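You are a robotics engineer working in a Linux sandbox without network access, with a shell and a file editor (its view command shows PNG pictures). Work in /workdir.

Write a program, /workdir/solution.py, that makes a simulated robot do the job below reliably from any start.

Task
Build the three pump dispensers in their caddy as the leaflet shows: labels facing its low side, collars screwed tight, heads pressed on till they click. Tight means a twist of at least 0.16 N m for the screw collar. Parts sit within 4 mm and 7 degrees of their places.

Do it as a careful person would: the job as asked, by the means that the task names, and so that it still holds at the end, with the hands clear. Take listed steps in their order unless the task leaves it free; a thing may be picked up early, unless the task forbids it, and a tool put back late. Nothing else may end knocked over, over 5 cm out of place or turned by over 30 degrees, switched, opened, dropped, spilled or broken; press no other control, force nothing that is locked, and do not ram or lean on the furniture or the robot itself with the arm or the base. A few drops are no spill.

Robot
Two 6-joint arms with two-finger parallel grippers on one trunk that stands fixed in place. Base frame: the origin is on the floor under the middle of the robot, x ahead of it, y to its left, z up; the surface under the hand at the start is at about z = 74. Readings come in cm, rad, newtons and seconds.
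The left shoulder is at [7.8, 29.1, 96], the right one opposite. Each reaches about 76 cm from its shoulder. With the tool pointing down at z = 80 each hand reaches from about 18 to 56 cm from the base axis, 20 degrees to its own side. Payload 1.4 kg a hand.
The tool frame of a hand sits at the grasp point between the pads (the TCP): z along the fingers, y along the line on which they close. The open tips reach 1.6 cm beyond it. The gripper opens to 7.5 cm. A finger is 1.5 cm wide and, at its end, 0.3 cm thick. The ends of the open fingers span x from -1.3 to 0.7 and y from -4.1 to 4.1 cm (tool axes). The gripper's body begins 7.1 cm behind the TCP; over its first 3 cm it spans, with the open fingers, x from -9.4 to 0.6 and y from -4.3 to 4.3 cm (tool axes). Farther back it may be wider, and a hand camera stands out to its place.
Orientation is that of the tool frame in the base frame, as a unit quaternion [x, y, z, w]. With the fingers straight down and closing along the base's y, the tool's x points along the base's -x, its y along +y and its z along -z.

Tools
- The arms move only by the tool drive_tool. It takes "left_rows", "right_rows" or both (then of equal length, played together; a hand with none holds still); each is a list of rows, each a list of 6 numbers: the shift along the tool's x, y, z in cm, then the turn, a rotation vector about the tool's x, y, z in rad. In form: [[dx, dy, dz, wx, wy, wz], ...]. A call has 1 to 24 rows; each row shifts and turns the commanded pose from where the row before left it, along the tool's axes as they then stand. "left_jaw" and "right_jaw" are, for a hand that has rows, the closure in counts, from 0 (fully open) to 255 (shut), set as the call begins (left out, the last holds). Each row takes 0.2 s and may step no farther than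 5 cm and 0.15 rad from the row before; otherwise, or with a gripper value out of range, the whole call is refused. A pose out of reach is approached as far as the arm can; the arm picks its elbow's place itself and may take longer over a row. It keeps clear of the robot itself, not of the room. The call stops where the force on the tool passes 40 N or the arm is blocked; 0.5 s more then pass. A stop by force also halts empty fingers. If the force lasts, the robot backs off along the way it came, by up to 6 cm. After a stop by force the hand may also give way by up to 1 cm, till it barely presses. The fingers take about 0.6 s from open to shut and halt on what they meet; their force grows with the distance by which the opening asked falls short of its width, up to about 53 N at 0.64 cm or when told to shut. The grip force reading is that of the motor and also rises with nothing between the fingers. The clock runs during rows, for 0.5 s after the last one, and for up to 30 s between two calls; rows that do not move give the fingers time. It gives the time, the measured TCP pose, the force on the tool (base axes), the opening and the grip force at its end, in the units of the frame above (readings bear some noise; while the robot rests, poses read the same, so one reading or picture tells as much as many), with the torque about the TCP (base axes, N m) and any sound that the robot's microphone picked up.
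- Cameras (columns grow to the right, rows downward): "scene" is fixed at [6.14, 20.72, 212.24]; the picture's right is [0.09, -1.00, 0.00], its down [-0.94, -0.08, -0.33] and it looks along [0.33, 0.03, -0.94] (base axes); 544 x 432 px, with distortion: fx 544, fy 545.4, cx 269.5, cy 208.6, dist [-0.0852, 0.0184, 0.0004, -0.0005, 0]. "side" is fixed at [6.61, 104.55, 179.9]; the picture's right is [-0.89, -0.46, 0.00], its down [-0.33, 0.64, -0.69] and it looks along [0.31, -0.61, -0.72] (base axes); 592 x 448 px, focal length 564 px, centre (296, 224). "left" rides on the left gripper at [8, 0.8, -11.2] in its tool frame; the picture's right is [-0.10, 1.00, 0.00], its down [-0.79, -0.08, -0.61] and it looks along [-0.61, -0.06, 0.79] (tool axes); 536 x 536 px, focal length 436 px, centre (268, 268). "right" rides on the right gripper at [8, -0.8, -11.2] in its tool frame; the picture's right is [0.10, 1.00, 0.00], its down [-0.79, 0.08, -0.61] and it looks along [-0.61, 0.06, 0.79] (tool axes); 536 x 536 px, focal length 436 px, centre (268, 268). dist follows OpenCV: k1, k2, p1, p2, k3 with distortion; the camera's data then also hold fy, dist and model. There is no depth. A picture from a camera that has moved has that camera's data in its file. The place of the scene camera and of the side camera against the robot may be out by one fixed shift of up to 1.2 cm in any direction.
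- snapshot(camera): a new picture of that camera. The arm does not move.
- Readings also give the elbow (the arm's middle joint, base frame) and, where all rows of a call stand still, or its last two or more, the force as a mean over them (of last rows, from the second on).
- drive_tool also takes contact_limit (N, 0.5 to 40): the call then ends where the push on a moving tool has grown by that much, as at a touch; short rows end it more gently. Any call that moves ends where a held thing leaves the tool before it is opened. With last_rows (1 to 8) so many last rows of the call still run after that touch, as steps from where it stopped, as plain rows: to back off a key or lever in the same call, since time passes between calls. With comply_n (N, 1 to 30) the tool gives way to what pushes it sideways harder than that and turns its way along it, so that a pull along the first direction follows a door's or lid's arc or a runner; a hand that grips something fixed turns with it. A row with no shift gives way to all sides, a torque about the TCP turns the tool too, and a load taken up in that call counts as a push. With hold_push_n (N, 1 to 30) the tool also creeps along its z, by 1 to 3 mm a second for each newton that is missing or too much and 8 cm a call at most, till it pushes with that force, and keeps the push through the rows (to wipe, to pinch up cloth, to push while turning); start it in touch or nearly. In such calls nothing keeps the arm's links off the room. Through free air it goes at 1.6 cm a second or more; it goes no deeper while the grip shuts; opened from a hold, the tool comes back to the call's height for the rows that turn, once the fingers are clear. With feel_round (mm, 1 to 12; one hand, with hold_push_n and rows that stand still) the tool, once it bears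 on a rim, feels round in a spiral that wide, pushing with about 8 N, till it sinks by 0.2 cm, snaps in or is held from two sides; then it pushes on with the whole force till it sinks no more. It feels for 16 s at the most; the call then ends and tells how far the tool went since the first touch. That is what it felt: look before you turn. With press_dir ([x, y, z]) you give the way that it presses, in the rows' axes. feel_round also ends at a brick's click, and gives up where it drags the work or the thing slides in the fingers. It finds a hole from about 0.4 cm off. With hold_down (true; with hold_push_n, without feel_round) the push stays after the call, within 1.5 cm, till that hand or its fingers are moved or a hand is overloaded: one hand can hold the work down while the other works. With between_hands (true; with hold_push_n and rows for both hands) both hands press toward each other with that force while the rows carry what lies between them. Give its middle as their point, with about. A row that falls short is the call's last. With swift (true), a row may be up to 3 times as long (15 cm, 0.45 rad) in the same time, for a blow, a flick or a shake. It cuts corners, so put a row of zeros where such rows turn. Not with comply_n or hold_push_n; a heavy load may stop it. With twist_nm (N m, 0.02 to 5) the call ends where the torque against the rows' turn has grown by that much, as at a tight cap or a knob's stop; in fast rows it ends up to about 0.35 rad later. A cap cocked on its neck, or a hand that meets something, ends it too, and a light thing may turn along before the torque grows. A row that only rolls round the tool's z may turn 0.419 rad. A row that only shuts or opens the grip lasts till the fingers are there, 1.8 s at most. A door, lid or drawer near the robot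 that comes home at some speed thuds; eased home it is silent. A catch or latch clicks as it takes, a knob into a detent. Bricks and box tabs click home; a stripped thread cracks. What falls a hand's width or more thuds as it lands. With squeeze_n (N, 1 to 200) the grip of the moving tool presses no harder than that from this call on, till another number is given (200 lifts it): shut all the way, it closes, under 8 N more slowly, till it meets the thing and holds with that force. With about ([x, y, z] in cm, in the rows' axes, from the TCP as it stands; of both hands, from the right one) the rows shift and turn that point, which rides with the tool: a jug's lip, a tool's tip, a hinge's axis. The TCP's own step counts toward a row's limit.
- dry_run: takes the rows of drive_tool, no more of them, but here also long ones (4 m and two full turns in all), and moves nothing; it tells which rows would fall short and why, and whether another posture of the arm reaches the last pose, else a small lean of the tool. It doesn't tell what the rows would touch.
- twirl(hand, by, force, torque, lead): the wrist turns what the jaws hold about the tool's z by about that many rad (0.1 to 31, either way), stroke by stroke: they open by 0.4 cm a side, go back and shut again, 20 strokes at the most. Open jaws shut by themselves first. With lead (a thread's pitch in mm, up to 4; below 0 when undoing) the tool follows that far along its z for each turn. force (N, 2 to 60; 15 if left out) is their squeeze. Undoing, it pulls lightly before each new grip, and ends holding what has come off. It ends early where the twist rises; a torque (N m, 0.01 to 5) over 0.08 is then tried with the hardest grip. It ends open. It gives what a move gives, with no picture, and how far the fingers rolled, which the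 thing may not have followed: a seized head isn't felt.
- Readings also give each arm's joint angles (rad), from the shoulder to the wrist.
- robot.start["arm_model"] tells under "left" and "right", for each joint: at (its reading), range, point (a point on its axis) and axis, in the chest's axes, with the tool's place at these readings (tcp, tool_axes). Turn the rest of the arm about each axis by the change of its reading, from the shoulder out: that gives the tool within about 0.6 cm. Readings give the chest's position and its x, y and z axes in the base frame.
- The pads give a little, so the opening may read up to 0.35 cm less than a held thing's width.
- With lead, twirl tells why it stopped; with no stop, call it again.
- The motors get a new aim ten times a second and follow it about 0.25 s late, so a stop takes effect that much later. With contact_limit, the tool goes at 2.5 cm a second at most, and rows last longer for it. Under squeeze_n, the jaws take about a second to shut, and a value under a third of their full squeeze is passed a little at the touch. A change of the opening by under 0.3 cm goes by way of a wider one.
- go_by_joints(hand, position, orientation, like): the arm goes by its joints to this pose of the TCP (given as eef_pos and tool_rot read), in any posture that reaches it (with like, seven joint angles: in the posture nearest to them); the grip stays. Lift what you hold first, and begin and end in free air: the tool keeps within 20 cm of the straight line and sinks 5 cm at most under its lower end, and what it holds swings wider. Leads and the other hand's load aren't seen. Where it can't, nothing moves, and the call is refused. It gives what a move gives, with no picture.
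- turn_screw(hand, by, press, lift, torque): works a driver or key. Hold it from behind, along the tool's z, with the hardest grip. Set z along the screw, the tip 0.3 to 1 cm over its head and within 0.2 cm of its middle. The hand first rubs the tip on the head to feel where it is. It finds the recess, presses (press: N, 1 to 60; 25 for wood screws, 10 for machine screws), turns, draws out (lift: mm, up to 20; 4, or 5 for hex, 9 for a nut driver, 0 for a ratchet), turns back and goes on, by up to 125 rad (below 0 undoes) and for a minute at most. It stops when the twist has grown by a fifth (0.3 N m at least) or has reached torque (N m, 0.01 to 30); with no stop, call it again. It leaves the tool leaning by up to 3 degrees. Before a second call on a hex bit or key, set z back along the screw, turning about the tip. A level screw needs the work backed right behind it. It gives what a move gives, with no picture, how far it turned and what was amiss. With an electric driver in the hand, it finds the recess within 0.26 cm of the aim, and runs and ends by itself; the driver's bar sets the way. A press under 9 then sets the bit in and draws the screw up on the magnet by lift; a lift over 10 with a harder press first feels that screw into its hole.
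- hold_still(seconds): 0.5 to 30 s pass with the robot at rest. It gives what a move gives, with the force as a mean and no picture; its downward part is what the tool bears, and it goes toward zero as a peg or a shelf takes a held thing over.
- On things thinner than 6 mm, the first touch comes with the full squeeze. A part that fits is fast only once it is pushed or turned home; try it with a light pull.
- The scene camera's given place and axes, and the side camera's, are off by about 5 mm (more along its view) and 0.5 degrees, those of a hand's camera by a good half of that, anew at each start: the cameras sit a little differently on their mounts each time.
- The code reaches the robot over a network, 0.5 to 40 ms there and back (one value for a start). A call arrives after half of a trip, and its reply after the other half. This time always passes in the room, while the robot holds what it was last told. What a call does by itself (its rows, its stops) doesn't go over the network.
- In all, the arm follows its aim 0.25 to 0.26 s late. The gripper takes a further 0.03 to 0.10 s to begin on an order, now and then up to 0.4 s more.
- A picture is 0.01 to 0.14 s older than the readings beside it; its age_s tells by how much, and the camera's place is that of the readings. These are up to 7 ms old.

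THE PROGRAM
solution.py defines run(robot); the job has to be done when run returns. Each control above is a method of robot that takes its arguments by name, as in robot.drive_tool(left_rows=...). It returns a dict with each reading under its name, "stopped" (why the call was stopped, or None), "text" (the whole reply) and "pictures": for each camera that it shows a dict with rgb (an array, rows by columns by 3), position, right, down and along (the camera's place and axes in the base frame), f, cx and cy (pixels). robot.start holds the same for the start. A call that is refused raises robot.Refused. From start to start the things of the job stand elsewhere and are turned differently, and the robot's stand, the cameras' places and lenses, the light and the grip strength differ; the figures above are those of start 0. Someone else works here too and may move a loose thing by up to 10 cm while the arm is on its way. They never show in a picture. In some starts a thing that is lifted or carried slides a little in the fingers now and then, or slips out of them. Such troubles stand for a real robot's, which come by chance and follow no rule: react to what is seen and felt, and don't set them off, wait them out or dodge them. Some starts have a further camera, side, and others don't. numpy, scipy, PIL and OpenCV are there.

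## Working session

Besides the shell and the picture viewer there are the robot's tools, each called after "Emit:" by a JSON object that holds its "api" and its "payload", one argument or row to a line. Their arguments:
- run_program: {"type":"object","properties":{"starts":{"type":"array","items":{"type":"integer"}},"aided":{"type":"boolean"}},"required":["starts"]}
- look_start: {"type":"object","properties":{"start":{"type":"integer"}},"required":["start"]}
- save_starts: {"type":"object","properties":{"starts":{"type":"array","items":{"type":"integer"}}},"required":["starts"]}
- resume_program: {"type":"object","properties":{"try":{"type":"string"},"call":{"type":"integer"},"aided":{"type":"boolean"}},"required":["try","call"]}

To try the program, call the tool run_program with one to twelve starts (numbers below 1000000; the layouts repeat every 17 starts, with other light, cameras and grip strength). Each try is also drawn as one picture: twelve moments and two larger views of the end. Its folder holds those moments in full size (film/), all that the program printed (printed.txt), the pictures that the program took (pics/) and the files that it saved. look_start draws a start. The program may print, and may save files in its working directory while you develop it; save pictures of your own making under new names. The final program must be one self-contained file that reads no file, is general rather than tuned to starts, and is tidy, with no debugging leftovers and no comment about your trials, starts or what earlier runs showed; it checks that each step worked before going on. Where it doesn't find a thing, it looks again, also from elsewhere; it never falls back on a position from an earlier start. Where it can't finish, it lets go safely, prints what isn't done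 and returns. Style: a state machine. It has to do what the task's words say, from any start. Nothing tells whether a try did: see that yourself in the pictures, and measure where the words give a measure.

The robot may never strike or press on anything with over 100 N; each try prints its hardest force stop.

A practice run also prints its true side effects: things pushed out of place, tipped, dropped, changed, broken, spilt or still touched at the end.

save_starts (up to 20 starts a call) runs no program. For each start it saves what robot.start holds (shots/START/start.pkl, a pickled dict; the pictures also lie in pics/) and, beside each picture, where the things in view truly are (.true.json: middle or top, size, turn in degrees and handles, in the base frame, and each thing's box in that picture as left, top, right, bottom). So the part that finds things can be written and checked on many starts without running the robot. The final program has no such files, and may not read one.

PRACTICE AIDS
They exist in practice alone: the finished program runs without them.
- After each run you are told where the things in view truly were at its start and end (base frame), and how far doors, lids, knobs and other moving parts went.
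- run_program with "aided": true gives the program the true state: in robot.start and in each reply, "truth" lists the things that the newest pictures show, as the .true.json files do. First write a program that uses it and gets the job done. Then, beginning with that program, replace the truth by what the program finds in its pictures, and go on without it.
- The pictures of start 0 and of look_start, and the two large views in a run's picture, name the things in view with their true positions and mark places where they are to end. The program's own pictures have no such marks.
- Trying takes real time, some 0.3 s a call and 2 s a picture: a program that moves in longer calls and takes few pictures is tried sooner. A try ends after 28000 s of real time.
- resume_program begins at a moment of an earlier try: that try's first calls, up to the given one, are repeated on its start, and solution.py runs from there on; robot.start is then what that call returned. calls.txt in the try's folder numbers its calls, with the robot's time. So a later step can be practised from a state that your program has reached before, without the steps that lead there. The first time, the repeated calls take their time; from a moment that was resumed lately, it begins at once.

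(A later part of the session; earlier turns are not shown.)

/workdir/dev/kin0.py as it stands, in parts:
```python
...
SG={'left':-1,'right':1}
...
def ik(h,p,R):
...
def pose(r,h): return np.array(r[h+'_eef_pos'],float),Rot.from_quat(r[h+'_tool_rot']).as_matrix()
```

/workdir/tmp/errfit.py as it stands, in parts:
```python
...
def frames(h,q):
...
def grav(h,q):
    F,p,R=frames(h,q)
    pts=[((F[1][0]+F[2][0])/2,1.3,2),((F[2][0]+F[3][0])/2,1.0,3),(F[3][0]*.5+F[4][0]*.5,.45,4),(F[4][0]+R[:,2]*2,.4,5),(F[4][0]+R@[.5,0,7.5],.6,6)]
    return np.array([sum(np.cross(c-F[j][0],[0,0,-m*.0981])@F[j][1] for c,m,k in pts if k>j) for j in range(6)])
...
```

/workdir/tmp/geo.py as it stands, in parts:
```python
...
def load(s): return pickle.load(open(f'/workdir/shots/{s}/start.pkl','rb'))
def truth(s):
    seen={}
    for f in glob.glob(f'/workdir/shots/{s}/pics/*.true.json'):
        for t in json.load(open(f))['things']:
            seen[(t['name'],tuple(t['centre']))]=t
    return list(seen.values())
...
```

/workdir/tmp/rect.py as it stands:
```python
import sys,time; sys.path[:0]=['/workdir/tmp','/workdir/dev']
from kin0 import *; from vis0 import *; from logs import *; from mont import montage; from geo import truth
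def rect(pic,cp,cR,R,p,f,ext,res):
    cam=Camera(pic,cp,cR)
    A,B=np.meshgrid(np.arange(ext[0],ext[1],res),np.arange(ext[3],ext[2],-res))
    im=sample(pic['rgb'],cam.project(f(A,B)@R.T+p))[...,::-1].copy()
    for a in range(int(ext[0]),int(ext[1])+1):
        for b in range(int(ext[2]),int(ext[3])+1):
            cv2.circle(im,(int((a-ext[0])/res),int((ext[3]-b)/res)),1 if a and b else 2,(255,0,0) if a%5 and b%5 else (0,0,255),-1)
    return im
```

```bash
cd /workdir; cat dev/vis0.py; cat tmp/dims.py | head -150
```

```text
import math, cv2, numpy as np
from scipy.spatial import ConvexHull
def ramp(x,a,b): return np.clip((x-a)/(b-a),0,1)
class Camera:
    def __init__(s,pic,p=None,R=None):
        s.pic=pic
        s.p=np.array(pic['position'],float) if p is None else p
        s.R=np.array([pic['right'],pic['down'],pic['along']],float).T if R is None else R
        s.f=np.array([pic['f'],pic.get('fy',pic['f'])]);s.c=np.array([pic['cx'],pic['cy']])-.5
        s.dist=pic.get('dist');s.h,s.w=pic['rgb'].shape[:2]
    def project(s,P):
        q=(P-s.p)@s.R;z=np.maximum(q[...,2:],1e-3);x=q[...,:2]/z
        if s.dist is not None:
            k1,k2,p1,p2,k3=s.dist;a,b=x[...,0],x[...,1];r=np.minimum(a*a+b*b,1.5);g=1+r*(k1+r*(k2+r*k3))
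            x=np.stack([a*g+2*p1*a*b+p2*(r+2*a*a),b*g+p1*(r+2*b*b)+2*p2*a*b],-1)
        return x*s.f+s.c
    def depth(s,P): return (P-s.p)@s.R[:,2]
    def slope(s,P,n):
        u=s.project(P);return np.stack([((s.project(P+e*.01)-u)*n).sum(1)/.01 for e in np.eye(3)],1)
def section(z,half,corner=None,n=48):
    a=(np.arange(n)+.5)*2*np.pi/n;c=half if corner is None else corner
    return np.c_[(half-c)*np.sign(np.cos(a))+c*np.cos(a),(half-c)*np.sign(np.sin(a))+c*np.sin(a),np.full(n,float(z))]
def loft(*secs): return np.vstack([section(*s) for s in secs])
def box(x0,x1,y0,y1,z0,z1): return np.array([[x,y,z] for x in(x0,x1) for y in(y0,y1) for z in(z0,z1)],float)
class Piece:
    def __init__(s,pts):
        s.pts=pts;s.planes=np.unique(np.round(ConvexHull(pts).equations,5),axis=0)
        s.mid=(pts.min(0)+pts.max(0))/2;s.rad=np.linalg.norm(pts-s.mid,axis=1).max()
    def hit(s,o,D,grow=0.):
        t=np.full(len(D),np.inf);m=s.mid-o
        near=np.flatnonzero(m@m-(D@m)**2/(D*D).sum(1)<(s.rad+max(grow,0))**2)
        if len(near):
            a=D[near]@s.planes[:,:3].T;b=grow-(s.planes[:,:3]@o+s.planes[:,3])
            k=b/np.where(abs(a)<1e-9,1e-9,a)
            lo=np.where(a<=-1e-9,k,-np.inf).max(1);hi=np.where(a>-1e-9,k,np.inf).min(1)
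            t[near]=np.where((lo<hi)&(hi>0),lo,np.inf)
        return t
def outline(pieces,R,p,cam,gap=2.):
    Ps,Ns,Is=[],[],[];Ks=[];o=R.T@(cam.p-p)
    for i,pc in enumerate(pieces):
        W=pc.pts@R.T+p
        if cam.depth(W).min()<1: continue
        u=cam.project(W);k=cv2.convexHull(u.astype(np.float32),returnPoints=False).ravel()
        if len(k)<3: continue
        k2=np.roll(k,-1);e=u[k2]-u[k];L=np.hypot(*e.T)+1e-9;cum=np.r_[0,np.cumsum(L)]
        n=int(np.clip(cum[-1]/gap,12,400));t=(np.arange(n)+.5)*cum[-1]/n;j=np.searchsorted(cum,t)-1
        fr=((t-cum[j])/L[j])[:,None];P=pc.pts[k[j]]*(1-fr)+pc.pts[k2[j]]*fr
        N=np.c_[e[j,1],-e[j,0]]/L[j,None]
        ok=np.ones(n,bool)
        for other in pieces:
            if other is not pc: ok&=np.isinf(other.hit(o,P-o,.02))
        Ps.append(P[ok]);Ns.append(N[ok]);Is.append(np.c_[np.full(n,i),k[j],k2[j],fr][ok])
    if not Ps: return np.zeros((0,3)),np.zeros((0,2)),np.zeros((0,4))
    return np.vstack(Ps),np.vstack(Ns),np.vstack(Is)
def sample(img,uv): 
    uv=uv.astype(np.float32);return cv2.remap(img,uv[...,0],uv[...,1],cv2.INTER_LINEAR,borderMode=cv2.BORDER_REPLICATE)
class Photo:
    def __init__(s,pic,table=None):
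        rgb=pic['rgb'].astype(np.float32)
        if table is None:
            px=rgb[::4,::4].reshape(-1,3);S=px.sum(1)+1
            ok=(S>330)&(px[:,0]-px[:,2]>.03*S)&(px[:,0]-px[:,2]<.125*S)
            table=np.median(px[ok],0) if ok.sum()>200 else np.array([190,172,150.])
        s.table=table;s.img=rgb/table.astype(np.float32);c=cv2.GaussianBlur(s.img,(0,0),.6)
        S=c.sum(2)+.1;s.lum=c.mean(2);s.rg=(c[...,0]-c[...,1])/S;s.gb=(c[...,1]-c[...,2])/S;s.maps={}
    def map(s,k):
        if k not in s.maps:
            l,rg,gb=s.lum,s.rg,s.gb
            if k=='orange': m=ramp(rg,.07,.17)*ramp(rg-1.15*gb,-.01,.03)
            if k=='brown': m=ramp(rg,.03,.09)*ramp(rg-1.15*gb,-.03,.01)*ramp(l,.8,.55)
            if k=='wood': m=ramp(gb,.02,.055)*ramp(gb-1.05*rg,-.01,.01)*ramp(rg,0,.02)
            if k=='rack': m=ramp(rg,.04,.09)*ramp(rg-.7*gb,-.01,.015)
            if k=='green': m=ramp(rg,-.04,-.1)*ramp(gb,-.05,0)
            if k=='blue': m=ramp(gb,-.06,-.13)
            if k=='dark': m=ramp(l,.75,.4)*ramp(np.hypot(rg,gb+.015),.11,.06)
            if k=='white': m=ramp(l,.4,.6)*ramp(rg+gb,.0,-.03)*ramp(np.hypot(rg,gb+.02),.09,.05)
            s.maps[k]=m.astype(np.float32)
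        return s.maps[k]
def find_edges(ph,cls,uv,n,reach):
    h=.5;K=int((reach+4)/h);t=np.arange(-K,K+1)*h
    grid=uv[:,None]+t[:,None]*n[:,None];tang=np.c_[-n[:,1],n[:,0]][:,None]*.6
    C=(sample(ph.img,grid+tang)+sample(ph.img,grid-tang))/2;M=sample(ph.map(cls),grid)
    cum=np.c_[np.zeros(len(M)),np.cumsum(M,1)];i=np.arange(8,len(t)-8)
    step=((cum[:,i-1]-cum[:,i-6])-(cum[:,i+7]-cum[:,i+2]))/5
    G=np.zeros(M.shape);G[:,1:-1]=np.linalg.norm(C[:,2:]-C[:,:-2],axis=2)
    score=np.maximum(step,0)*G[:,i]*(1-.4*(t[i]/(reach+1))**2)
    b=score.argmax(1);r=np.arange(len(M));j=i[b]
    w=j[:,None]+np.arange(-3,4);ax=C[r,j+3]-C[r,j-3];ax/=np.linalg.norm(ax,axis=1)[:,None]+1e-9
    g=np.maximum(((C[r[:,None],w+1]-C[r[:,None],w-1])*ax[:,None]).sum(2),0)**2+1e-12
    return (g*t[w]).sum(1)/g.sum(1),ramp(step[r,b],.15,.45)*ramp(G[r,j],.02,.08)
import sys; sys.path[:0]=['/workdir/tmp','/workdir/dev']
from rect import *
import cal1, json, os
np.set_printoptions(precision=2,suppress=True,linewidth=200)
D0={'seal':dict(rb=.8,zb=.15,rp=.88,zf=.85,rf=1.2,rt=1.17,h=1.3),
'collar':dict(rb=1.55,r=1.6,zt=2.08,rt=1.48,h=2.2),
'head':dict(rb=1.05,z1=1.2,z2=1.55,r=1.25,rt=1.15,h=2.2,w=.36,nz0=1.5,nz1=2.1,y1=3.9,y2=4.35,tz0=1.3,tz1=1.75),
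'bottle':dict(hb=2.35,half=2.5,cor=.8,z1=9.2,z2=9.6,h2=2.35,c2=.9,z3=10.6,r3=1.25,rn=1.22,h=12.2),
'caddy':dict(L=11.7,W=3.6,hf=3.9,hb=6.2,he=3.9,tb=3.0),
'rack':dict(L=10,W=2,z0=10.8,z1=12,x0=8.8,Wb=3.5,zb=.3),
'pump':dict(rt=.27,zt=-11.2,z1=-3.9,z2=-3.0,rb=.6,rf=1.2,zf=.2,ro=.73,zo=2.0,rs=.33,zs=4.0)}
def build(k,d):
    g=type('o',(),d)
    if k=='seal':return [loft((0,g.rb),(g.zb,g.rp),(g.zf,g.rp)),loft((g.zf,g.rf),(g.h-.03,g.rf),(g.h,g.rt))]
    if k=='collar':return [loft((0,g.rb),(.06,g.r),(g.zt,g.r),(g.h,g.rt))]
    if k=='head':return [loft((0,g.rb),(g.z1+.05,g.rb)),loft((g.z1,g.rb),(g.z2,g.r),(g.h-.1,g.r),(g.h,g.rt)),box(-g.w,g.w,-g.y1,-1,g.nz0,g.nz1),np.array([[x,y,z] for x in(-g.w,g.w) for y,z in((-g.y1+.1,g.nz0),(-g.y1,g.nz1),(-g.y2,g.tz1),(-g.y2+.25,g.tz0))])]
    if k=='bottle':return [loft((0,g.hb,g.cor-.15),(.2,g.half,g.cor),(g.z1,g.half,g.cor),(g.z2,g.h2,g.c2),(g.z3,g.r3)),loft((g.z3-.1,g.rn),(g.h-.04,g.rn),(g.h,g.rn-.04))]
    if k=='caddy':return [box(-g.L,g.L,-g.W,-2.7,0,g.hf),np.vstack([box(-g.L,g.L,2.7,g.W,0,g.hb-.3),box(-g.L,g.L,g.tb,g.W,0,g.hb)]),box(-g.L,g.L,-2.9,2.9,0,g.he)]
    if k=='rack':return [box(-g.L,g.L,-g.W,g.W,g.z0,g.z1),box(-g.L,-g.x0,-g.W,g.W,0,g.z0+.1),box(g.x0,g.L,-g.W,g.W,0,g.z0+.1),box(-g.L,g.L,-g.Wb,g.Wb,0,g.zb)]
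    if k=='pump':return [loft((g.zt,g.rt),(g.z1+.1,g.rt)),loft((g.z1,g.rt),(g.z2,g.rb),(0,g.rb)),loft((0,g.rf),(g.zf,g.rf)),loft((.1,g.ro),(g.zo-.1,g.ro),(g.zo,g.ro-.1)),loft((1.9,g.rs),(g.zs-.05,g.rs),(g.zs,g.rs-.05))]
KIND={'neck seal':('seal','orange'),'screw collar':('collar','dark'),'pump head':('head','dark'),'caddy':('caddy','wood'),'pump':('pump','white'),**{c+' bottle':('bottle',c) for c in('green','brown','blue')}}
def things(s):
    out=[]
    for t in truth(s):
        k,c=KIND[t['name']];R=Rz(math.radians(t['yaw']));p=np.array([*t['centre'][:2],86. if k=='pump' else 74.])
        if k=='head':p=p-R@[0,-1.55,0]
        out.append([k,c,R,p])
    out.append(['rack','rack',Rz(-np.pi/2),np.mean([t[3] for t in out if t[0]=='pump'],0)-[0,0,12]])
    return out
def extract(v,T,SH,reach):
    cam=Camera(v['pic'],v['cp'],v['cR']);ph=Photo(v['pic']);meas=[]
    for ti,(k,c,R,p) in enumerate(T):
        P,n,I=outline(SH[k],R,p,cam,2.5)
        if not len(P):continue
        W=P@R.T+p;u=cam.project(W);ok=(u.min(1)>4)&(u.max(1)<531)
        if ok.sum()<12:continue
        ok&=sample(v['mask'],u[None])[0]==0
        for tj,(k2,c2,R2,p2) in enumerate(T):
            if tj!=ti:
                for pc in SH[k2]:
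                    o=R2.T@(cam.p-p2);t=pc.hit(o,(W-cam.p)@R2,.1);ok&=(t>1.0)&(np.isinf(t)|(c2!=c))
        if ok.sum()<12:continue
        P,u,n,I=P[ok],u[ok],n[ok],I[ok]
        d,w=find_edges(ph,c,u,n,reach)
        if (w/(1+(d/(reach*.5))**2)).mean()<.25:continue
        meas.append((ti,I,u+d[:,None]*n,n,w*min(1,40/len(w))))
    return meas
def pts(raw,I):
    out=np.zeros((len(I),3))
    for i,V in enumerate(raw):
        m=I[:,0]==i;f=I[m,3:];out[m]=V[I[m,1].astype(int)]*(1-f)+V[I[m,2].astype(int)]*f
    return out
def views():
    V=[];TT={}
    for s in (2,12,11):
        _,D=pickle.load(open(f'/workdir/tmp/cal{s}.pkl','rb'));S=snaps(f'004_start{s}','cal');TT[s]=things(s);M={}
        for h in SG:
            med=np.percentile([e['pic']['rgb'].mean(2) for e in S if e['cam']==h],85,axis=0)
            M[h]=cv2.dilate(cv2.morphologyEx((med<125).astype(np.uint8),cv2.MORPH_CLOSE,np.ones((9,9))),np.ones((11,11))).astype(np.float32)
        for e,d in zip(S,D): V.append(dict(s=s,h=d['h'],pic=e['pic'],cp=d['cp'],cR=d['cR'],cp0=d['cp0'],cR0=d['cR0'],p=d['p'],R=d['R'],mask=M[d['h']],r=d['r']))
    TT[0]=things(0);T1=cal1.things(0)
    for e in snaps('003_start0'):
        if e['cam'] not in SG: continue
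        h=e['cam'];ph=Photo(e['pic']);c=Camera(e['pic']);mask=cv2.dilate(M[h],np.ones((21,21)))
        R=cal1.coarse(ph,e['pic'],c.p,c.R,T1,mask,20);cp,cR,H,m=cal1.fit_picture(ph,e['pic'],c.p,R,T1,mask,(14,10,6,3,2,2),(.5,.03))
        p,Rt=pose(e['r'],h)
        if m: V.append(dict(s=0,h=h,pic=e['pic'],cp=cp,cR=cR,cp0=c.p,cR0=c.R,p=p,R=Rt,mask=mask,r=e['r']))
    return V,TT
if __name__=='__main__':
    V,TT=views();DM={k:dict(v) for k,v in D0.items()};T0={s:[(t[2].copy(),t[3].copy()) for t in T] for s,T in TT.items()}
    keys=[(k,n) for k in DM for n in DM[k]];nd=len(keys);iT={};n=nd
    for s in TT: iT[s]=n;n+=3*len(TT[s])
    iB={}
    for s in TT:
        for h in SG: iB[s,h]=n;n+=1
    bias={k:0 for k in iB}
    for rnd,reach in enumerate((7,5,3,2,2)):
        SH={k:[Piece(p) for p in build(k,d)] for k,d in DM.items()}
        for v in V: v['meas']=extract(v,TT[v['s']],SH,reach)
        for it in range(2):
            raw={k:build(k,d) for k,d in DM.items()};draw={(k,a):[(x-y)/.001 for x,y in zip(build(k,{**DM[k],a:DM[k][a]+.001}),raw[k])] for k,a in keys}
            H=np.zeros((n,n));g=np.zeros(n);back=[]
            for j,(k,a) in enumerate(keys):H[j,j]=.15**-2;g[j]=(D0[k][a]-DM[k][a])/.15**2
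            for k,j in iB.items():H[j,j]=.3**-2;g[j]=-bias[k]/.3**2
            for s,T in TT.items():
                for ti,t in enumerate(T):
                    j=iT[s]+3*ti;sg=np.array([.035,.035,.006])*(.2 if t[0]=='rack' else 1);H[j:j+3,j:j+3]+=np.diag(sg**-2);g[j:j+3]+=np.r_[(T0[s][ti][1]-t[3])[:2],vr(T0[s][ti][0]@t[2].T)[2]]/sg**2
            res={}
            for v in V:
                cam=Camera(v['pic'],v['cp'],v['cR']);sg=np.array([1.]*3+[.06]*3);A=np.diag(sg**-2);b=-A@np.r_[v['cp']-v['cp0'],vr(v['cR']@v['cR0'].T)];B=np.zeros((6,n))
                for ti,I,um,nn,w in v['meas']:
                    k,c,R,p=TT[v['s']][ti];W=pts(raw[k],I)@R.T+p;e=((um-cam.project(W))*nn).sum(1)-bias[v['s'],v['h']];G=cam.slope(W,nn);ww=w/(1+(e/(reach*.3))**2)**2/.5**2
                    res.setdefault(c,[]).append(e[w>w.max()*.5])
                    ks=[j for j,q in enumerate(keys) if q[0]==k];j0=iT[v['s']]+3*ti;ii=np.r_[ks,j0:j0+3,iB[v['s'],v['h']]]
                    J=np.c_[np.stack([((pts(draw[keys[j]],I)@R.T)*G).sum(1) for j in ks],1),G[:,:2],np.cross(W-p,G)[:,2],np.ones(len(e))];C=-np.c_[G,np.cross(W-cam.p,G)]
                    H[np.ix_(ii,ii)]+=J.T@(ww[:,None]*J);g[ii]+=J.T@(ww*e);A+=C.T@(ww[:,None]*C);b+=C.T@(ww*e);B[:,ii]+=C.T@(ww[:,None]*J)
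                Ai=np.linalg.inv(A);H-=B.T@Ai@B;g-=B.T@Ai@b;back.append((Ai,B,b));v['H']=A
            x=np.linalg.solve(H,g)
            for j,(k,a) in enumerate(keys):DM[k][a]+=x[j]
            for k,j in iB.items():bias[k]+=x[j]
            for s,T in TT.items():
                for ti,t in enumerate(T):j=iT[s]+3*ti;t[3]=t[3]+[x[j],x[j+1],0];t[2]=Rz(x[j+2])@t[2]
            for v,(Ai,B,b) in zip(V,back):y=Ai@(b-B@x);v['cp']=v['cp']+y[:3];v['cR']=rv(y[3:])@v['cR']
        print(rnd,{c:(round(float(np.median(np.concatenate(e))),2),round(float(np.median(abs(np.concatenate(e)))*1.48),2)) for c,e in res.items()},flush=True)
    sd=np.sqrt(np.diag(np.linalg.inv(H)))
    for k in DM: print(k,' '.join('%s=%.3f(%.0f)'%(a,DM[k][a],1000*sd[keys.index((k,a))]) for a in DM[k]))
    print({k:round(float(b),2) for k,b in bias.items()})
    pickle.dump((V,TT,DM),open('/workdir/tmp/dims.pkl','wb'))
```

```bash
cd /workdir; cat tmp/errfit.py tmp/arm1.py tmp/arm2.py tmp/geo.py tmp/logs.py tmp/mont.py tmp/crop.py; cat dev/ex3.py; python -c "
import pickle
V,TT,DM=pickle.load(open('tmp/dims.pkl','rb'))
for k,d in DM.items(): print(k,{a:round(float(b),3) for a,b in d.items()})
"
```

```text
import sys; sys.path[:0]=['/workdir/tmp','/workdir/dev']
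from geo import *; from logs import *; from kin0 import *
from scipy.optimize import least_squares
np.set_printoptions(precision=2,suppress=True,linewidth=200)
A=np.linspace(0,2*np.pi,48,endpoint=False)
def ring(r,z): return np.c_[r*np.cos(A),r*np.sin(A),A*0+z]
def sq(h,r,z): return np.c_[(h-r)*np.sign(np.cos(A+.01))+r*np.cos(A),(h-r)*np.sign(np.sin(A+.01))+r*np.sin(A),A*0+z]
M={'neck seal':np.r_[ring(.88,-.65),ring(1.2,.2),ring(1.2,.65)],'screw collar':np.r_[ring(1.6,-1.1),ring(1.6,1.0),ring(1.5,1.1)]}
def frames(h,q):
    s=SG[h];out=[]
    R=Rz(s*q[0]);out.append((BASE[h],np.array([0,0,s*1.])));p=BASE[h]+R@[2,0,0]
    out.append((p,R[:,1]));R=R@Ry(q[1]);p=p+R@[0,0,L1]
    out.append((p,R[:,1]));R=R@Ry(q[2]);p=p+R@[-L2o,0,L2]
    out.append((p,R[:,1]));R=R@Ry(q[3]);p=p+R@[0,0,L3]
    out.append((p,s*R[:,0]));R=R@Rx(s*(q[4]-math.pi/2))
    out.append((p,s*R[:,2]));R=R@Rz(s*q[5])
    return out,p+R@[OX,0,L4],R
def grav(h,q):
    F,p,R=frames(h,q)
    pts=[((F[1][0]+F[2][0])/2,1.3,2),((F[2][0]+F[3][0])/2,1.0,3),(F[3][0]*.5+F[4][0]*.5,.45,4),(F[4][0]+R[:,2]*2,.4,5),(F[4][0]+R@[.5,0,7.5],.6,6)]
    return np.array([sum(np.cross(c-F[j][0],[0,0,-m*.0981])@F[j][1] for c,m,k in pts if k>j) for j in range(6)])
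def data(run,h):
    D=[]
    for e in snaps(run,'cal'):
        if e['cam']!=h: continue
        c=e['pic'];obs=[]
        g=c['rgb'].astype(float).mean(2)
        for t in e['truth']:
            if t['name'] in M and 'box' in t:
                P=M[t['name']]+t['centre'];u=proj(c,P);b=np.array(t['box'],float)
                sz=u.max(0)-u.min(0)
                if b[0]>1 and b[1]>1 and b[2]<534 and np.all(abs(b[2:]-b[:2]-sz)<2+.06*sz): obs.append((tuple(t['centre']),P,b))
        p,R=pose(e['r'],h);q=ik(h,p,R)
        if q is None or not obs: continue
        Rc=np.array([c['right'],c['down'],c['along']])
        D.append(dict(q=q,obs=obs,cp=R.T@(c['position']-p),cR=Rc@R,g=grav(h,q),f=c['f']))
    return D
if __name__=='__main__':
  for s in (2,12,11):
    for h in SG:
        D=data(f'004_start{s}',h)
        def res(x,mode):
            out=[]
            for d in D:
                dq=x[:6]*.01
                if mode>=1: dq=dq+x[12:18]*.01*(d['g'])
                p,R=fk(h,d['q']+dq)
                if mode>=2:
                    B=rv(x[18:21]*.01);p=BASE[h]+B@(p-BASE[h])+x[21:24];R=B@R
                cp=p+R@(d['cp']+x[6:9]);cR=d['cR']@rv(x[9:12]*.01)@R.T
                for k,P,b in d['obs']:
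                    q=(P-cp)@cR.T;u=q[:,:2]/q[:,2:]*d['f']+268
                    out.append(((u.min(0)+u.max(0))-(b[:2]+b[2:]))/2)
            return np.concatenate(out)
        for mode in (0,1,2):
            sig=np.r_[[5]*6,[1]*3,[5]*3,[3]*6,[2]*3,[1]*3]
            r=least_squares(lambda x:np.r_[res(x,mode),x/sig],np.zeros(24),loss='soft_l1')
            e=res(r.x,mode)
            print(s,h,mode,len(e)//2,'rms %.2f mad %.2f'%(e.std(),np.median(abs(e))*1.48),'off',r.x[:6],'cam',r.x[6:12],*(['flex',r.x[12:18]] if mode else []),*(['base',r.x[18:]] if mode>1 else []))
import sys; sys.path[:0]=['/workdir/tmp','/workdir/dev']
from kin0 import *
from errfit import frames,grav
np.set_printoptions(precision=1,suppress=True,linewidth=220)
V=[v for v in pickle.load(open('/workdir/tmp/views.pkl','rb')) if v['n']>=3]
def tw(o,a,cp): return np.r_[np.cross(a,cp-o),a]
def feats(v):
    h=v['h'];q=v['q'];F,p,R=frames(h,q);cp=v['cp0']*.5+v['cp']*.5;g=grav(h,q);E=np.eye(3)
    J=np.array([tw(o,a,cp) for o,a in F]);A=Rz(SG[h]*q[0])
    return dict(off=(J,.05),camp=(np.c_[R.T,0*E],.3),camr=(np.c_[0*E,R.T],.006),
      flex=(J[1:]*g[1:,None],.01),back=(J[1:]*np.tanh(g[1:,None]/.05),.01),
      basep=(np.c_[E,0*E],.5),baser=(np.array([tw(BASE[h],a,cp) for a in E]),.02),
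      toolp=(np.c_[R.T,0*E],1.),toolr=(np.array([tw(p,a,cp) for a in R.T]),.05),
      tcpbase=(np.array([tw(p,a,cp) for a in E]),.05),tcparm=(np.array([tw(p,a,cp) for a in A.T]),.05),
      armp=(np.c_[A.T,0*E],.5),
      gain=(J*(q-[.5,.3,1.5,1.1,1.57,0])[:,None],.02),
      sin=(np.r_[J*np.sin(q)[:,None],J*np.cos(q)[:,None]],.02),
      links=(np.c_[np.array([(F[2][0]-F[1][0])/26,(F[3][0]-F[2][0])/25,(F[4][0]-F[3][0])/7.4]),0*E],.3),
      skew=(np.array([tw(F[j][0],a,cp) for j in range(1,6) for a in (np.cross(F[j][1],F[j-1][1] if j not in(2,3) else [0,0,1]),)]+[tw(F[2][0],E[2],cp),tw(F[3][0],E[2],cp)]),.01))
for v in V:
    v['q']=ik(v['h'],v['p'],v['R'])
V=[v for v in V if v['q'] is not None and v['s']]
for v in V: v['F']=feats(v);v['y']=np.r_[v['cp']-v['cp0'],vr(v['cR']@v['cR0'].T)];v['C']=np.linalg.inv(v['H'])
def fit(names,nz=(.03,.001),show=False):
    tot=0;R=[]
    for s in(2,12,11):
        for h in SG:
            D=[v for v in V if v['s']==s and v['h']==h]
            X=np.vstack([np.vstack([v['F'][k][0]*v['F'][k][1] for k in names]).T for v in D]);y=np.concatenate([v['y'] for v in D])
            from scipy.linalg import block_diag
            N=block_diag(*[v['C']+np.diag([nz[0]**2]*3+[nz[1]**2]*3) for v in D]);K=X@X.T+N;a=np.linalg.solve(K,y)
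            tot+=.5*y@a+.5*np.linalg.slogdet(K)[1];w=X.T@a;r=(y-X@w).reshape(-1,6)
            R+=[x for x,v in zip(r,D) if v['C'][3:,3:].trace()<.003**2]
            if show:
                i=0;o=[]
                for k in names: m=len(D[0]['F'][k][0]);sg=D[0]['F'][k][1];o+=[k,w[i:i+m]*sg*(10 if sg>.1 else 1e3)];i+=m
                print('  ',s,h[0],*o)
    return tot,np.array(R).std(0)*[10,10,10,1e3,1e3,1e3]
if __name__=='__main__':
    cur=['camp','camr'];allk=[k for k in V[0]['F'] if k not in cur]
    for step in range(7):
        res=sorted([(fit(cur+[k]),k) for k in allk if k not in cur],key=lambda x:x[0][0])
        print([(k,round(r[0])) for r,k in res[:5]],res[0][0][1]);cur.append(res[0][1])
    fit(cur[:6],show=True)
from arm1 import *
from scipy.linalg import block_diag
from scipy.optimize import minimize
cmds={}
for s in(2,12,11):
    L=pickle.load(open(f'/workdir/runs/004_start{s}/log.pkl','rb'))
    for e in L:
        if 't' in e['r']: cmds[s,e['r']['t']]=e['cmd']
for v in V:
    h=v['h'];qc=ik(h,*cmds[v['s'],v['r']['t']][h]);lag=np.zeros(6) if qc is None else qc-v['q'];J=v['F']['off'][0];q=v['q'];g=grav(h,q);m=np.array([SG[h],1,1,1,SG[h],SG[h]])
    F=v['F'];F['hyst']=(J*np.tanh(lag/.006)[:,None],.003)
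    F['hystw']=(J*(np.tanh(lag/.006)*np.exp(-(g/.1)**2))[:,None],.003)
    F['sin2']=(np.r_[J*np.sin(2*q)[:,None],J*np.cos(2*q)[:,None]],.004)
    F['back']=(J[1:]*np.tanh(g[1:,None]/[[.1],[.1],[.05],[.03],[.01]]),.003)
    dq=q-[.5,.3,1.5,1.1,1.57,0]
    F['lin']=(J*np.sin(dq)[:,None],.01);F['quad']=(J*(1-np.cos(dq))[:,None],.01)
groups=[[v for v in V if v['s']==s and v['h']==h] for s in(2,12,11) for h in SG]
def prep(names):
    return [(np.vstack([np.vstack([v['F'][k][0] for k in names]).T for v in D]),np.concatenate([v['y'] for v in D]),[v['C'] for v in D],[v['F']['off'][0] for v in D]) for D in groups]
def nll(G,sig,msig,nz,out=False):
    tot=0;A=np.diag(1/msig**2);b=np.zeros(len(sig));keep=[]
    for X,y,C,Js in G:
        Ni=[np.linalg.inv(c+np.diag([nz[0]**2]*3+[nz[1]**2]*3)+(J.T*nz[2:]**2)@J) for c,J in zip(C,Js)];N=block_diag(*Ni)
        XN=X.T@N;M=XN@X;u=XN@y;S=np.linalg.inv(M+np.diag(1/sig**2))
        tot+=.5*(y@N@y-u@S@u)-.5*sum(np.linalg.slogdet(n)[1] for n in Ni)-.5*np.linalg.slogdet(S)[1]+np.log(sig).sum()
        A+=M-M@S@M;b+=u-M@S@u;keep.append((M,u,S))
    mu=np.linalg.solve(A,b);tot+=-.5*b@mu+.5*np.linalg.slogdet(A)[1]+np.log(msig).sum()
    return (mu,np.sqrt(np.diag(np.linalg.inv(A))),[mu+S@(u-M@mu) for M,u,S in keep]) if out else tot
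names=['camp','camr','off','basep','baser','lin','quad','back','flex','skew','hyst','hystw','links','sin2']
G=prep(names);cnt=[len(V[0]['F'][k][0]) for k in names];s0=np.array([V[0]['F'][k][1] for k in names])
def un(x):
    k=len(names);return np.repeat(s0*np.exp(x[:k]),cnt),np.repeat(s0*np.exp(x[k:2*k]),cnt),np.r_[.02,.0005,[.001]*6]*np.exp(x[2*k:])
r=minimize(lambda x:nll(G,*un(x))+.1*x@x,np.zeros(2*len(names)+8),method='L-BFGS-B',options=dict(maxiter=25))
sig,msig,nz=un(r.x);mu,sd,W=nll(G,sig,msig,nz,True);i=0;print(r.fun,'noise',nz*1e3)
for k,c in zip(names,cnt):
    u=10 if V[0]['F'][k][1]>.1 else 1e3
    print(k,'sd %.2f'%(sig[i]*u),'mean',mu[i:i+c]*u,'+-',sd[i:i+c]*u)
    if k in('off','basep','baser','camp','back'): print('     ',*[w[i:i+c]*u for w in W])
    i+=c
import numpy as np,cv2,pickle,json,glob
def load(s): return pickle.load(open(f'/workdir/shots/{s}/start.pkl','rb'))
def truth(s):
    seen={}
    for f in glob.glob(f'/workdir/shots/{s}/pics/*.true.json'):
        for t in json.load(open(f))['things']:
            seen[(t['name'],tuple(t['centre']))]=t
    return list(seen.values())
def proj(c,P):
    P=np.asarray(P,float)
    R=np.array([c['right'],c['down'],c['along']],float)
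    q=(P-np.array(c['position']))@R.T
    x=q[...,0]/q[...,2];y=q[...,1]/q[...,2]
    if 'dist' in c:
        k1,k2,p1,p2,k3=c['dist'];r=x*x+y*y;g=1+k1*r+k2*r*r+k3*r**3
        x,y=x*g+2*p1*x*y+p2*(r+2*x*x),y*g+p1*(r+2*y*y)+2*p2*x*y
    return np.stack([c['f']*x+c['cx'],c.get('fy',c['f'])*y+c['cy']],-1)
import pickle,numpy as np
def snaps(run,tag=None):
    L=pickle.load(open(f'/workdir/runs/{run}/log.pkl','rb'));out=[];last=None
    for e in L:
        if e['name']=='snap':
            if tag is None or e['tag']==tag: out.append(dict(cam=e['cam'],pic=e['r']['pictures'][e['cam']],r=last,truth=e['r'].get('truth'),tag=e['tag']))
        elif 'left_eef_pos' in e['r']: last=e['r']
    return out
import sys,cv2,numpy as np
def montage(files,cols,out,scale=1.0,crop=None):
    ims=[]
    for f in files:
        im=cv2.imread(f) if isinstance(f,str) else f
        if crop: im=im[crop[1]:crop[3],crop[0]:crop[2]]
        if scale!=1: im=cv2.resize(im,None,fx=scale,fy=scale,interpolation=cv2.INTER_CUBIC if scale>1 else cv2.INTER_AREA)
        ims.append(im)
    h=max(i.shape[0] for i in ims);w=max(i.shape[1] for i in ims)
    rows=(len(ims)+cols-1)//cols
    M=np.zeros((rows*h,cols*w,3),np.uint8)
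    for k,i in enumerate(ims):
        M[k//cols*h:k//cols*h+i.shape[0],k%cols*w:k%cols*w+i.shape[1]]=i
    cv2.imwrite(out,M)
if __name__=='__main__':
    montage(sys.argv[4:],int(sys.argv[2]),sys.argv[1],float(sys.argv[3]))
import sys,cv2,numpy as np
sys.path.insert(0,'/workdir/tmp')
from mont import montage
def crop(f,cx,cy,h,scale,gamma=1.0,flip=True):
    im=cv2.imread(f) if isinstance(f,str) else f
    im=cv2.copyMakeBorder(im,h,h,h,h,cv2.BORDER_CONSTANT)[cy:cy+2*h,cx:cx+2*h]
    im=cv2.resize(im,None,fx=scale,fy=scale,interpolation=cv2.INTER_CUBIC)
    im=(255*(im/255.)**gamma).astype(np.uint8)
    return im[::-1,::-1] if flip else im
def run(robot):
    b=Bot(robot)
    try:
        b.joints('left',(36,36,94),toolR(0,.0))
        b.joints('right',(34,-8,100),toolR(math.pi/2,.75,0))
        for az in (0,math.pi/2,-math.pi/2):
            b.joints('left',(36,36,94),toolR(az,0),still=2);b.snap('right');b.snap('side');b.snap('scene')
        b.joints('left',(50,36,98),toolR(0,math.pi/2),still=2);b.snap('right');b.snap('side');b.snap('scene')
    finally: b.save()
seal {'rb': 0.887, 'zb': 0.021, 'rp': 0.908, 'zf': 0.784, 'rf': 1.219, 'rt': 1.142, 'h': 1.195}
collar {'rb': 1.586, 'r': 1.59, 'zt': 2.071, 'rt': 1.464, 'h': 2.203}
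head {'rb': 1.079, 'z1': 0.86, 'z2': 1.728, 'r': 1.244, 'rt': 1.17, 'h': 2.065, 'w': 0.347, 'nz0': 1.357, 'nz1': 1.871, 'y1': 3.706, 'y2': 4.343, 'tz0': 1.25, 'tz1': 1.337}
bottle {'hb': 2.316, 'half': 2.512, 'cor': 1.137, 'z1': 9.182, 'z2': 9.527, 'h2': 2.364, 'c2': 1.097, 'z3': 10.365, 'r3': 1.063, 'rn': 1.209, 'h': 12.077}
caddy {'L': 11.679, 'W': 3.509, 'hf': 3.91, 'hb': 6.102, 'he': 3.857, 'tb': 2.935}
rack {'L': 9.989, 'W': 1.974, 'z0': 10.719, 'z1': 11.941, 'x0': 8.819, 'Wb': 3.414, 'zb': 0.377}
pump {'rt': 0.261, 'zt': -11.054, 'z1': -3.9, 'z2': -3.001, 'rb': 0.603, 'rf': 1.185, 'zf': 0.17, 'ro': 0.746, 'zo': 1.946, 'rs': 0.339, 'zs': 3.907}
```

```bash
cd /workdir; python - <<'E'
import sys; sys.path[:0]=['tmp','dev']
from geo import *
import numpy as np
for s in range(17):
    T=truth(s)
    print(s,' | '.join('%s %.0f,%.0f%s'%(t['name'].replace('bottle','B').replace('neck ','').replace('screw ','').replace('pump head','head'),t['centre'][0],t['centre'][1],(' y%.0f'%t['yaw'] if t['name'] in('caddy',) else '')) for t in T))
E
```

```text
0 caddy 49,34 y-79 | green B 30,61 | seal 46,18 | pump 55,3 | brown B 35,37 | seal 27,41 | pump 55,-3 | blue B 39,54 | seal 60,38 | pump 55,-9 | collar 47,8 | head 47,-0 | collar 73,-5 | head 30,-3 | collar 41,-5 | head 35,-15
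1 caddy 38,29 y178 | green B 43,60 | seal 36,40 | pump 50,-7 | brown B 56,36 | seal 34,13 | pump 50,-13 | blue B 44,45 | seal 24,8 | pump 50,-19 | collar 56,17 | head 44,2 | collar 25,-6 | head 25,-18 | collar 40,11 | head 40,-20
2 caddy 51,9 y-89 | green B 50,39 | seal 56,44 | pump 55,-12 | brown B 31,48 | seal 33,-11 | pump 55,-18 | blue B 30,37 | seal 32,14 | pump 55,-24 | collar 37,9 | head 39,23 | collar 59,1 | head 25,13 | collar 42,-3 | head 42,-13
3 caddy 51,16 y80 | green B 47,51 | seal 42,31 | pump 55,-12 | brown B 37,41 | seal 57,34 | pump 55,-18 | blue B 66,48 | seal 29,-4 | pump 55,-24 | collar 61,15 | head 33,-21 | collar 46,-1 | head 41,-14 | collar 36,-39 | head 32,17
4 caddy 40,40 y180 | green B 39,94 | seal 30,70 | pump 50,23 | brown B 48,54 | seal 22,32 | pump 50,17 | blue B 57,84 | seal 38,59 | pump 50,11 | collar 24,53 | head 36,28 | collar 43,9 | head 24,12 | collar 35,15 | head 62,18
5 caddy 46,11 y-90 | green B 49,31 | seal 31,47 | pump 55,-12 | brown B 42,54 | seal 29,14 | pump 55,-18 | blue B 51,47 | seal 32,6 | pump 55,-24 | collar 34,0 | head 42,-22 | collar 43,-14 | head 36,-12 | collar 59,8 | head 37,-33
6 caddy 46,44 y90 | green B 27,62 | seal 31,45 | pump 50,23 | brown B 33,76 | seal 40,93 | pump 50,17 | blue B 57,87 | seal 41,61 | pump 50,11 | collar 31,14 | head 34,23 | collar 54,5 | head 28,37 | collar 26,30 | head 42,24
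7 caddy 39,33 y178 | green B 63,51 | seal 41,66 | pump 50,3 | brown B 30,42 | seal 40,12 | pump 50,-3 | blue B 38,48 | seal 29,57 | pump 50,-9 | collar 36,23 | head 36,17 | collar 33,-13 | head 29,20 | collar 23,-10 | head 61,-2
8 caddy 60,35 y-45 | green B 34,53 | seal 52,20 | pump 60,-7 | brown B 40,44 | seal 46,19 | pump 60,-13 | blue B 35,27 | seal 35,16 | pump 60,-19 | collar 52,14 | head 48,3 | collar 34,-22 | head 49,-26 | collar 41,-9 | head 35,7
9 caddy 48,23 y-178 | green B 59,51 | seal 25,34 | pump 55,3 | brown B 43,71 | seal 34,16 | pump 55,-3 | blue B 38,55 | seal 28,40 | pump 55,-9 | collar 44,15 | head 35,32 | collar 46,-10 | head 53,-21 | collar 66,-16 | head 35,-13
10 caddy 36,36 y91 | green B 54,71 | seal 58,44 | pump 50,3 | brown B 32,68 | seal 24,34 | pump 50,-3 | blue B 51,60 | seal 33,8 | pump 50,-9 | collar 34,19 | head 54,28 | collar 40,-14 | head 19,31 | collar 56,20 | head 41,18
11 caddy 47,17 y-93 | green B 45,35 | seal 27,26 | pump 55,-2 | brown B 56,48 | seal 48,42 | pump 55,-8 | blue B 70,62 | seal 35,26 | pump 55,-14 | collar 36,21 | head 60,13 | collar 32,-12 | head 30,20 | collar 33,-18 | head 41,0
12 caddy 49,23 y112 | green B 37,31 | seal 30,32 | pump 50,-7 | brown B 41,46 | seal 43,54 | pump 50,-13 | blue B 24,39 | seal 28,-4 | pump 50,-19 | collar 42,7 | head 37,18 | collar 22,-10 | head 36,2 | collar 41,-4 | head 29,19
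13 caddy 26,52 y-43 | green B 28,69 | seal 20,70 | pump 51,41 | brown B 7,66 | seal -3,63 | pump 55,37 | blue B 9,76 | seal 24,32 | pump 59,32 | collar 42,46 | head 27,26 | collar 44,31 | head 32,58 | collar 48,20 | head 21,41
14 caddy 32,28 y-58 | green B 60,23 | seal 31,52 | pump 55,-2 | brown B 42,52 | seal 48,34 | pump 55,-8 | blue B 49,22 | seal 54,32 | pump 55,-14 | collar 36,11 | head 54,13 | collar 31,-13 | head 74,-11 | collar 40,-0 | head 31,2
15 caddy 53,39 y-64 | green B 40,59 | seal 36,51 | pump 50,13 | brown B 27,56 | seal 50,66 | pump 50,7 | blue B 36,69 | seal 30,45 | pump 50,1 | collar 21,8 | head 38,16 | collar 38,-7 | head 46,-13 | collar 60,22 | head 59,14
16 caddy 40,32 y0 | green B 39,61 | seal 31,50 | pump 55,8 | brown B 60,49 | seal 48,52 | pump 55,2 | blue B 37,43 | seal 30,40 | pump 55,-4 | collar 37,2 | head 53,40 | collar 68,-2 | head 54,-18 | collar 26,-4 | head 48,3
```

View /workdir/start0/pics/000_scene.png

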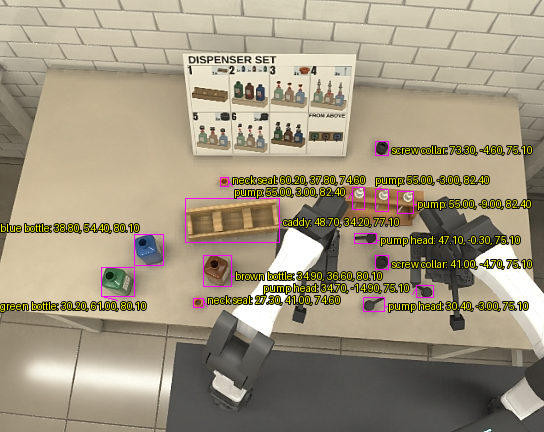

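View /workdir/tmp/leaf0.png

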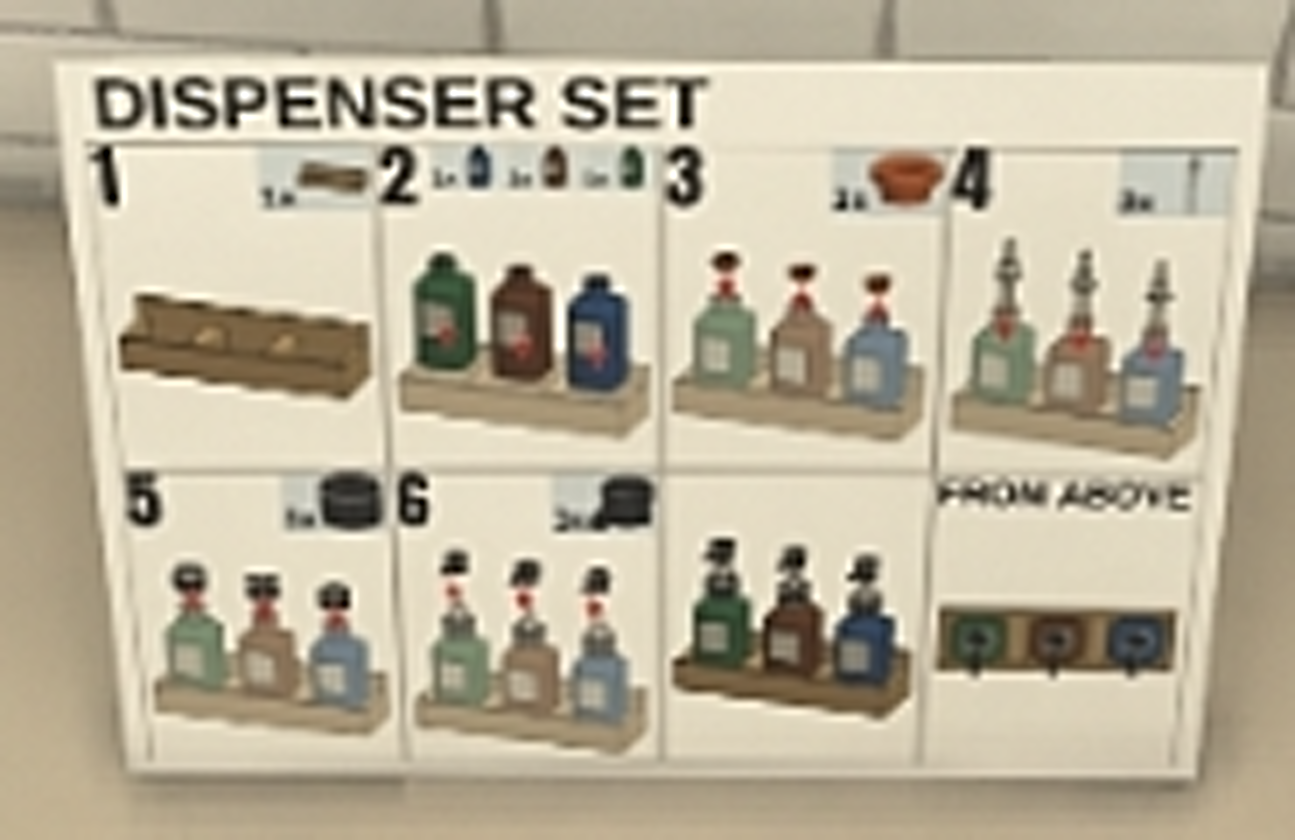

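```bash
cd /workdir; export OMP_NUM_THREADS=1 OPENBLAS_NUM_THREADS=1; cat > tmp/stiff.py <<'E'
import sys; sys.path[:0]=['tmp','dev']
from kin0 import *
from errfit import frames,grav
np.set_printoptions(precision=3,suppress=True,linewidth=200)
for run in ('004_start2','004_start12','004_start11'):
    L=pickle.load(open(f'runs/{run}/log.pkl','rb'))
    for h in SG:
        X=[];Y=[];G=[]
        for e in L:
            if e['name']!='drive' or e['h']!=h: continue
            r=e['r'];qc=ik(h,*e['cmd'][h]);q=ik(h,*pose(r,h))
            if qc is None or q is None: continue
            F,p,R=frames(h,q);f=np.array(r.get(h+'_mean force',r[h+'_force']));m=np.array(r[h+'_moment'])
            Y.append([np.cross(a,p-o)@f/100+a@m for o,a in F]);X.append(qc-q);G.append(grav(h,q))
        X,Y=np.array(X),np.array(Y)
        print(run,h,len(X),'k',np.array([np.polyfit(X[:,j],Y[:,j],1)[0] for j in range(6)]),'corr',np.array([np.corrcoef(X[:,j],Y[:,j])[0,1] for j in range(6)]))
        print('    lag+',np.array([np.median(X[X[:,j]>0,j]) for j in range(6)])*1e3,'lag-',np.array([np.median(X[X[:,j]<0,j]) for j in range(6)])*1e3)
    del L
E
python tmp/stiff.py; python - <<'E'
import sys; sys.path[:0]=['/workdir/tmp','/workdir/dev']
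from geo import *
for s in range(17):
    print(s,sorted(set((t['name'][:6],t['centre'][2]) for t in truth(s))),'side' in load(s)['pictures'])
E
```

```text
004_start2 left 32 k [ -1.782   9.994 -28.64    5.908  -2.555   0.564] corr [-0.084  0.789 -0.851  0.217 -0.504  0.167]
    lag+ [ 6.935 21.529 10.815 13.473 12.624 12.297] lag- [ -5.561 -18.653 -16.884 -16.5   -11.815 -12.143]
004_start2 right 33 k [-14.882   9.172 -24.62   12.499  -2.604  -2.461] corr [-0.445  0.624 -0.72   0.369 -0.462 -0.398]
    lag+ [ 2.791 15.394 13.792 12.837 12.656 13.052] lag- [ -4.043 -21.202 -16.932 -10.664 -10.817 -14.279]
004_start12 left 33 k [  1.691  10.181 -27.759   3.053   0.173  -1.599] corr [ 0.089  0.831 -0.945  0.14   0.03  -0.424]
    lag+ [ 6.172 15.921 10.842 13.464 11.337 15.377] lag- [ -6.442 -14.482 -19.561 -12.505  -9.447 -13.435]
004_start12 right 35 k [ -9.431  10.845 -32.035  12.608  -1.362  -1.263] corr [-0.314  0.792 -0.892  0.409 -0.31  -0.292]
    lag+ [ 5.46  15.976 17.525  9.053 12.109 13.253] lag- [ -6.26  -20.106 -14.13  -17.698 -12.942 -13.689]
004_start11 left 32 k [  1.946  10.448 -22.404  17.788  -3.405  -1.515] corr [ 0.053  0.907 -0.884  0.588 -0.654 -0.28 ]
    lag+ [ 2.051 22.022 14.17  14.416 11.855 13.145] lag- [ -2.775 -20.587 -23.95   -8.546 -11.795  -9.772]
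004_start11 right 33 k [-2.47   5.96  -8.537  7.982 -2.727 -1.802] corr [-0.083  0.597 -0.518  0.384 -0.567 -0.427]
    lag+ [ 4.315 19.347 16.427 14.842 12.61  13.133] lag- [ -7.164 -18.179 -21.521 -14.655 -15.417 -17.536]
0 [('blue b', 80.1), ('brown ', 80.1), ('caddy', 77.1), ('green ', 80.1), ('neck s', 74.6), ('pump', 82.4), ('pump h', 75.1), ('screw ', 75.1)] True
1 [('blue b', 80.1), ('brown ', 80.1), ('caddy', 77.1), ('green ', 80.1), ('neck s', 74.6), ('pump', 82.4), ('pump h', 75.1), ('screw ', 75.1)] True
2 [('blue b', 80.1), ('brown ', 80.1), ('caddy', 77.1), ('green ', 80.1), ('neck s', 74.6), ('pump', 82.4), ('pump h', 75.1), ('screw ', 75.1)] True
3 [('blue b', 80.1), ('brown ', 80.1), ('caddy', 77.1), ('green ', 80.1), ('neck s', 74.6), ('pump', 82.4), ('pump h', 75.1), ('screw ', 75.1)] True
4 [('blue b', 80.1), ('brown ', 80.1), ('caddy', 77.1), ('green ', 80.1), ('neck s', 74.6), ('pump', 82.4), ('pump h', 75.1), ('screw ', 75.1)] True
5 [('blue b', 80.1), ('brown ', 80.1), ('caddy', 77.1), ('green ', 80.1), ('neck s', 74.6), ('pump', 82.4), ('pump h', 75.1), ('screw ', 75.1)] True
6 [('blue b', 80.1), ('brown ', 80.1), ('caddy', 77.1), ('green ', 80.1), ('neck s', 74.6), ('pump', 82.4), ('pump h', 75.1), ('screw ', 75.1)] True
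7 [('blue b', 80.1), ('brown ', 80.1), ('caddy', 77.1), ('green ', 80.1), ('neck s', 74.6), ('pump', 82.4), ('pump h', 75.1), ('screw ', 75.1)] True
8 [('blue b', 80.1), ('brown ', 80.1), ('caddy', 77.1), ('green ', 80.1), ('neck s', 74.6), ('pump', 82.4), ('pump h', 75.1), ('screw ', 75.1)] True
9 [('blue b', 80.1), ('brown ', 80.1), ('caddy', 77.1), ('green ', 80.1), ('neck s', 74.6), ('pump', 82.4), ('pump h', 75.1), ('screw ', 75.1)] True
10 [('blue b', 80.1), ('brown ', 80.1), ('caddy', 77.1), ('green ', 80.1), ('neck s', 74.6), ('pump', 82.4), ('pump h', 75.1), ('screw ', 75.1)] True
11 [('blue b', 80.1), ('brown ', 80.1), ('caddy', 77.1), ('green ', 80.1), ('neck s', 74.6), ('pump', 82.4), ('pump h', 75.1), ('screw ', 75.1)] True
12 [('blue b', 80.1), ('brown ', 80.1), ('caddy', 77.1), ('green ', 80.1), ('neck s', 74.6), ('pump', 82.4), ('pump h', 75.1), ('screw ', 75.1)] True
13 [('blue b', 80.1), ('brown ', 80.1), ('caddy', 77.1), ('green ', 80.1), ('neck s', 74.6), ('pump', 82.4), ('pump h', 75.1), ('screw ', 75.1)] True
14 [('blue b', 80.1), ('brown ', 80.1), ('caddy', 77.1), ('green ', 80.1), ('neck s', 74.6), ('pump', 82.4), ('pump h', 75.1), ('screw ', 75.1)] True
15 [('blue b', 80.1), ('brown ', 80.1), ('caddy', 77.1), ('green ', 80.1), ('neck s', 74.6), ('pump', 82.4), ('pump h', 75.1), ('screw ', 75.1)] True
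16 [('blue b', 80.1), ('brown ', 80.1), ('caddy', 77.1), ('green ', 80.1), ('neck s', 74.6), ('pump', 82.4), ('pump h', 75.1), ('screw ', 75.1)] True
```

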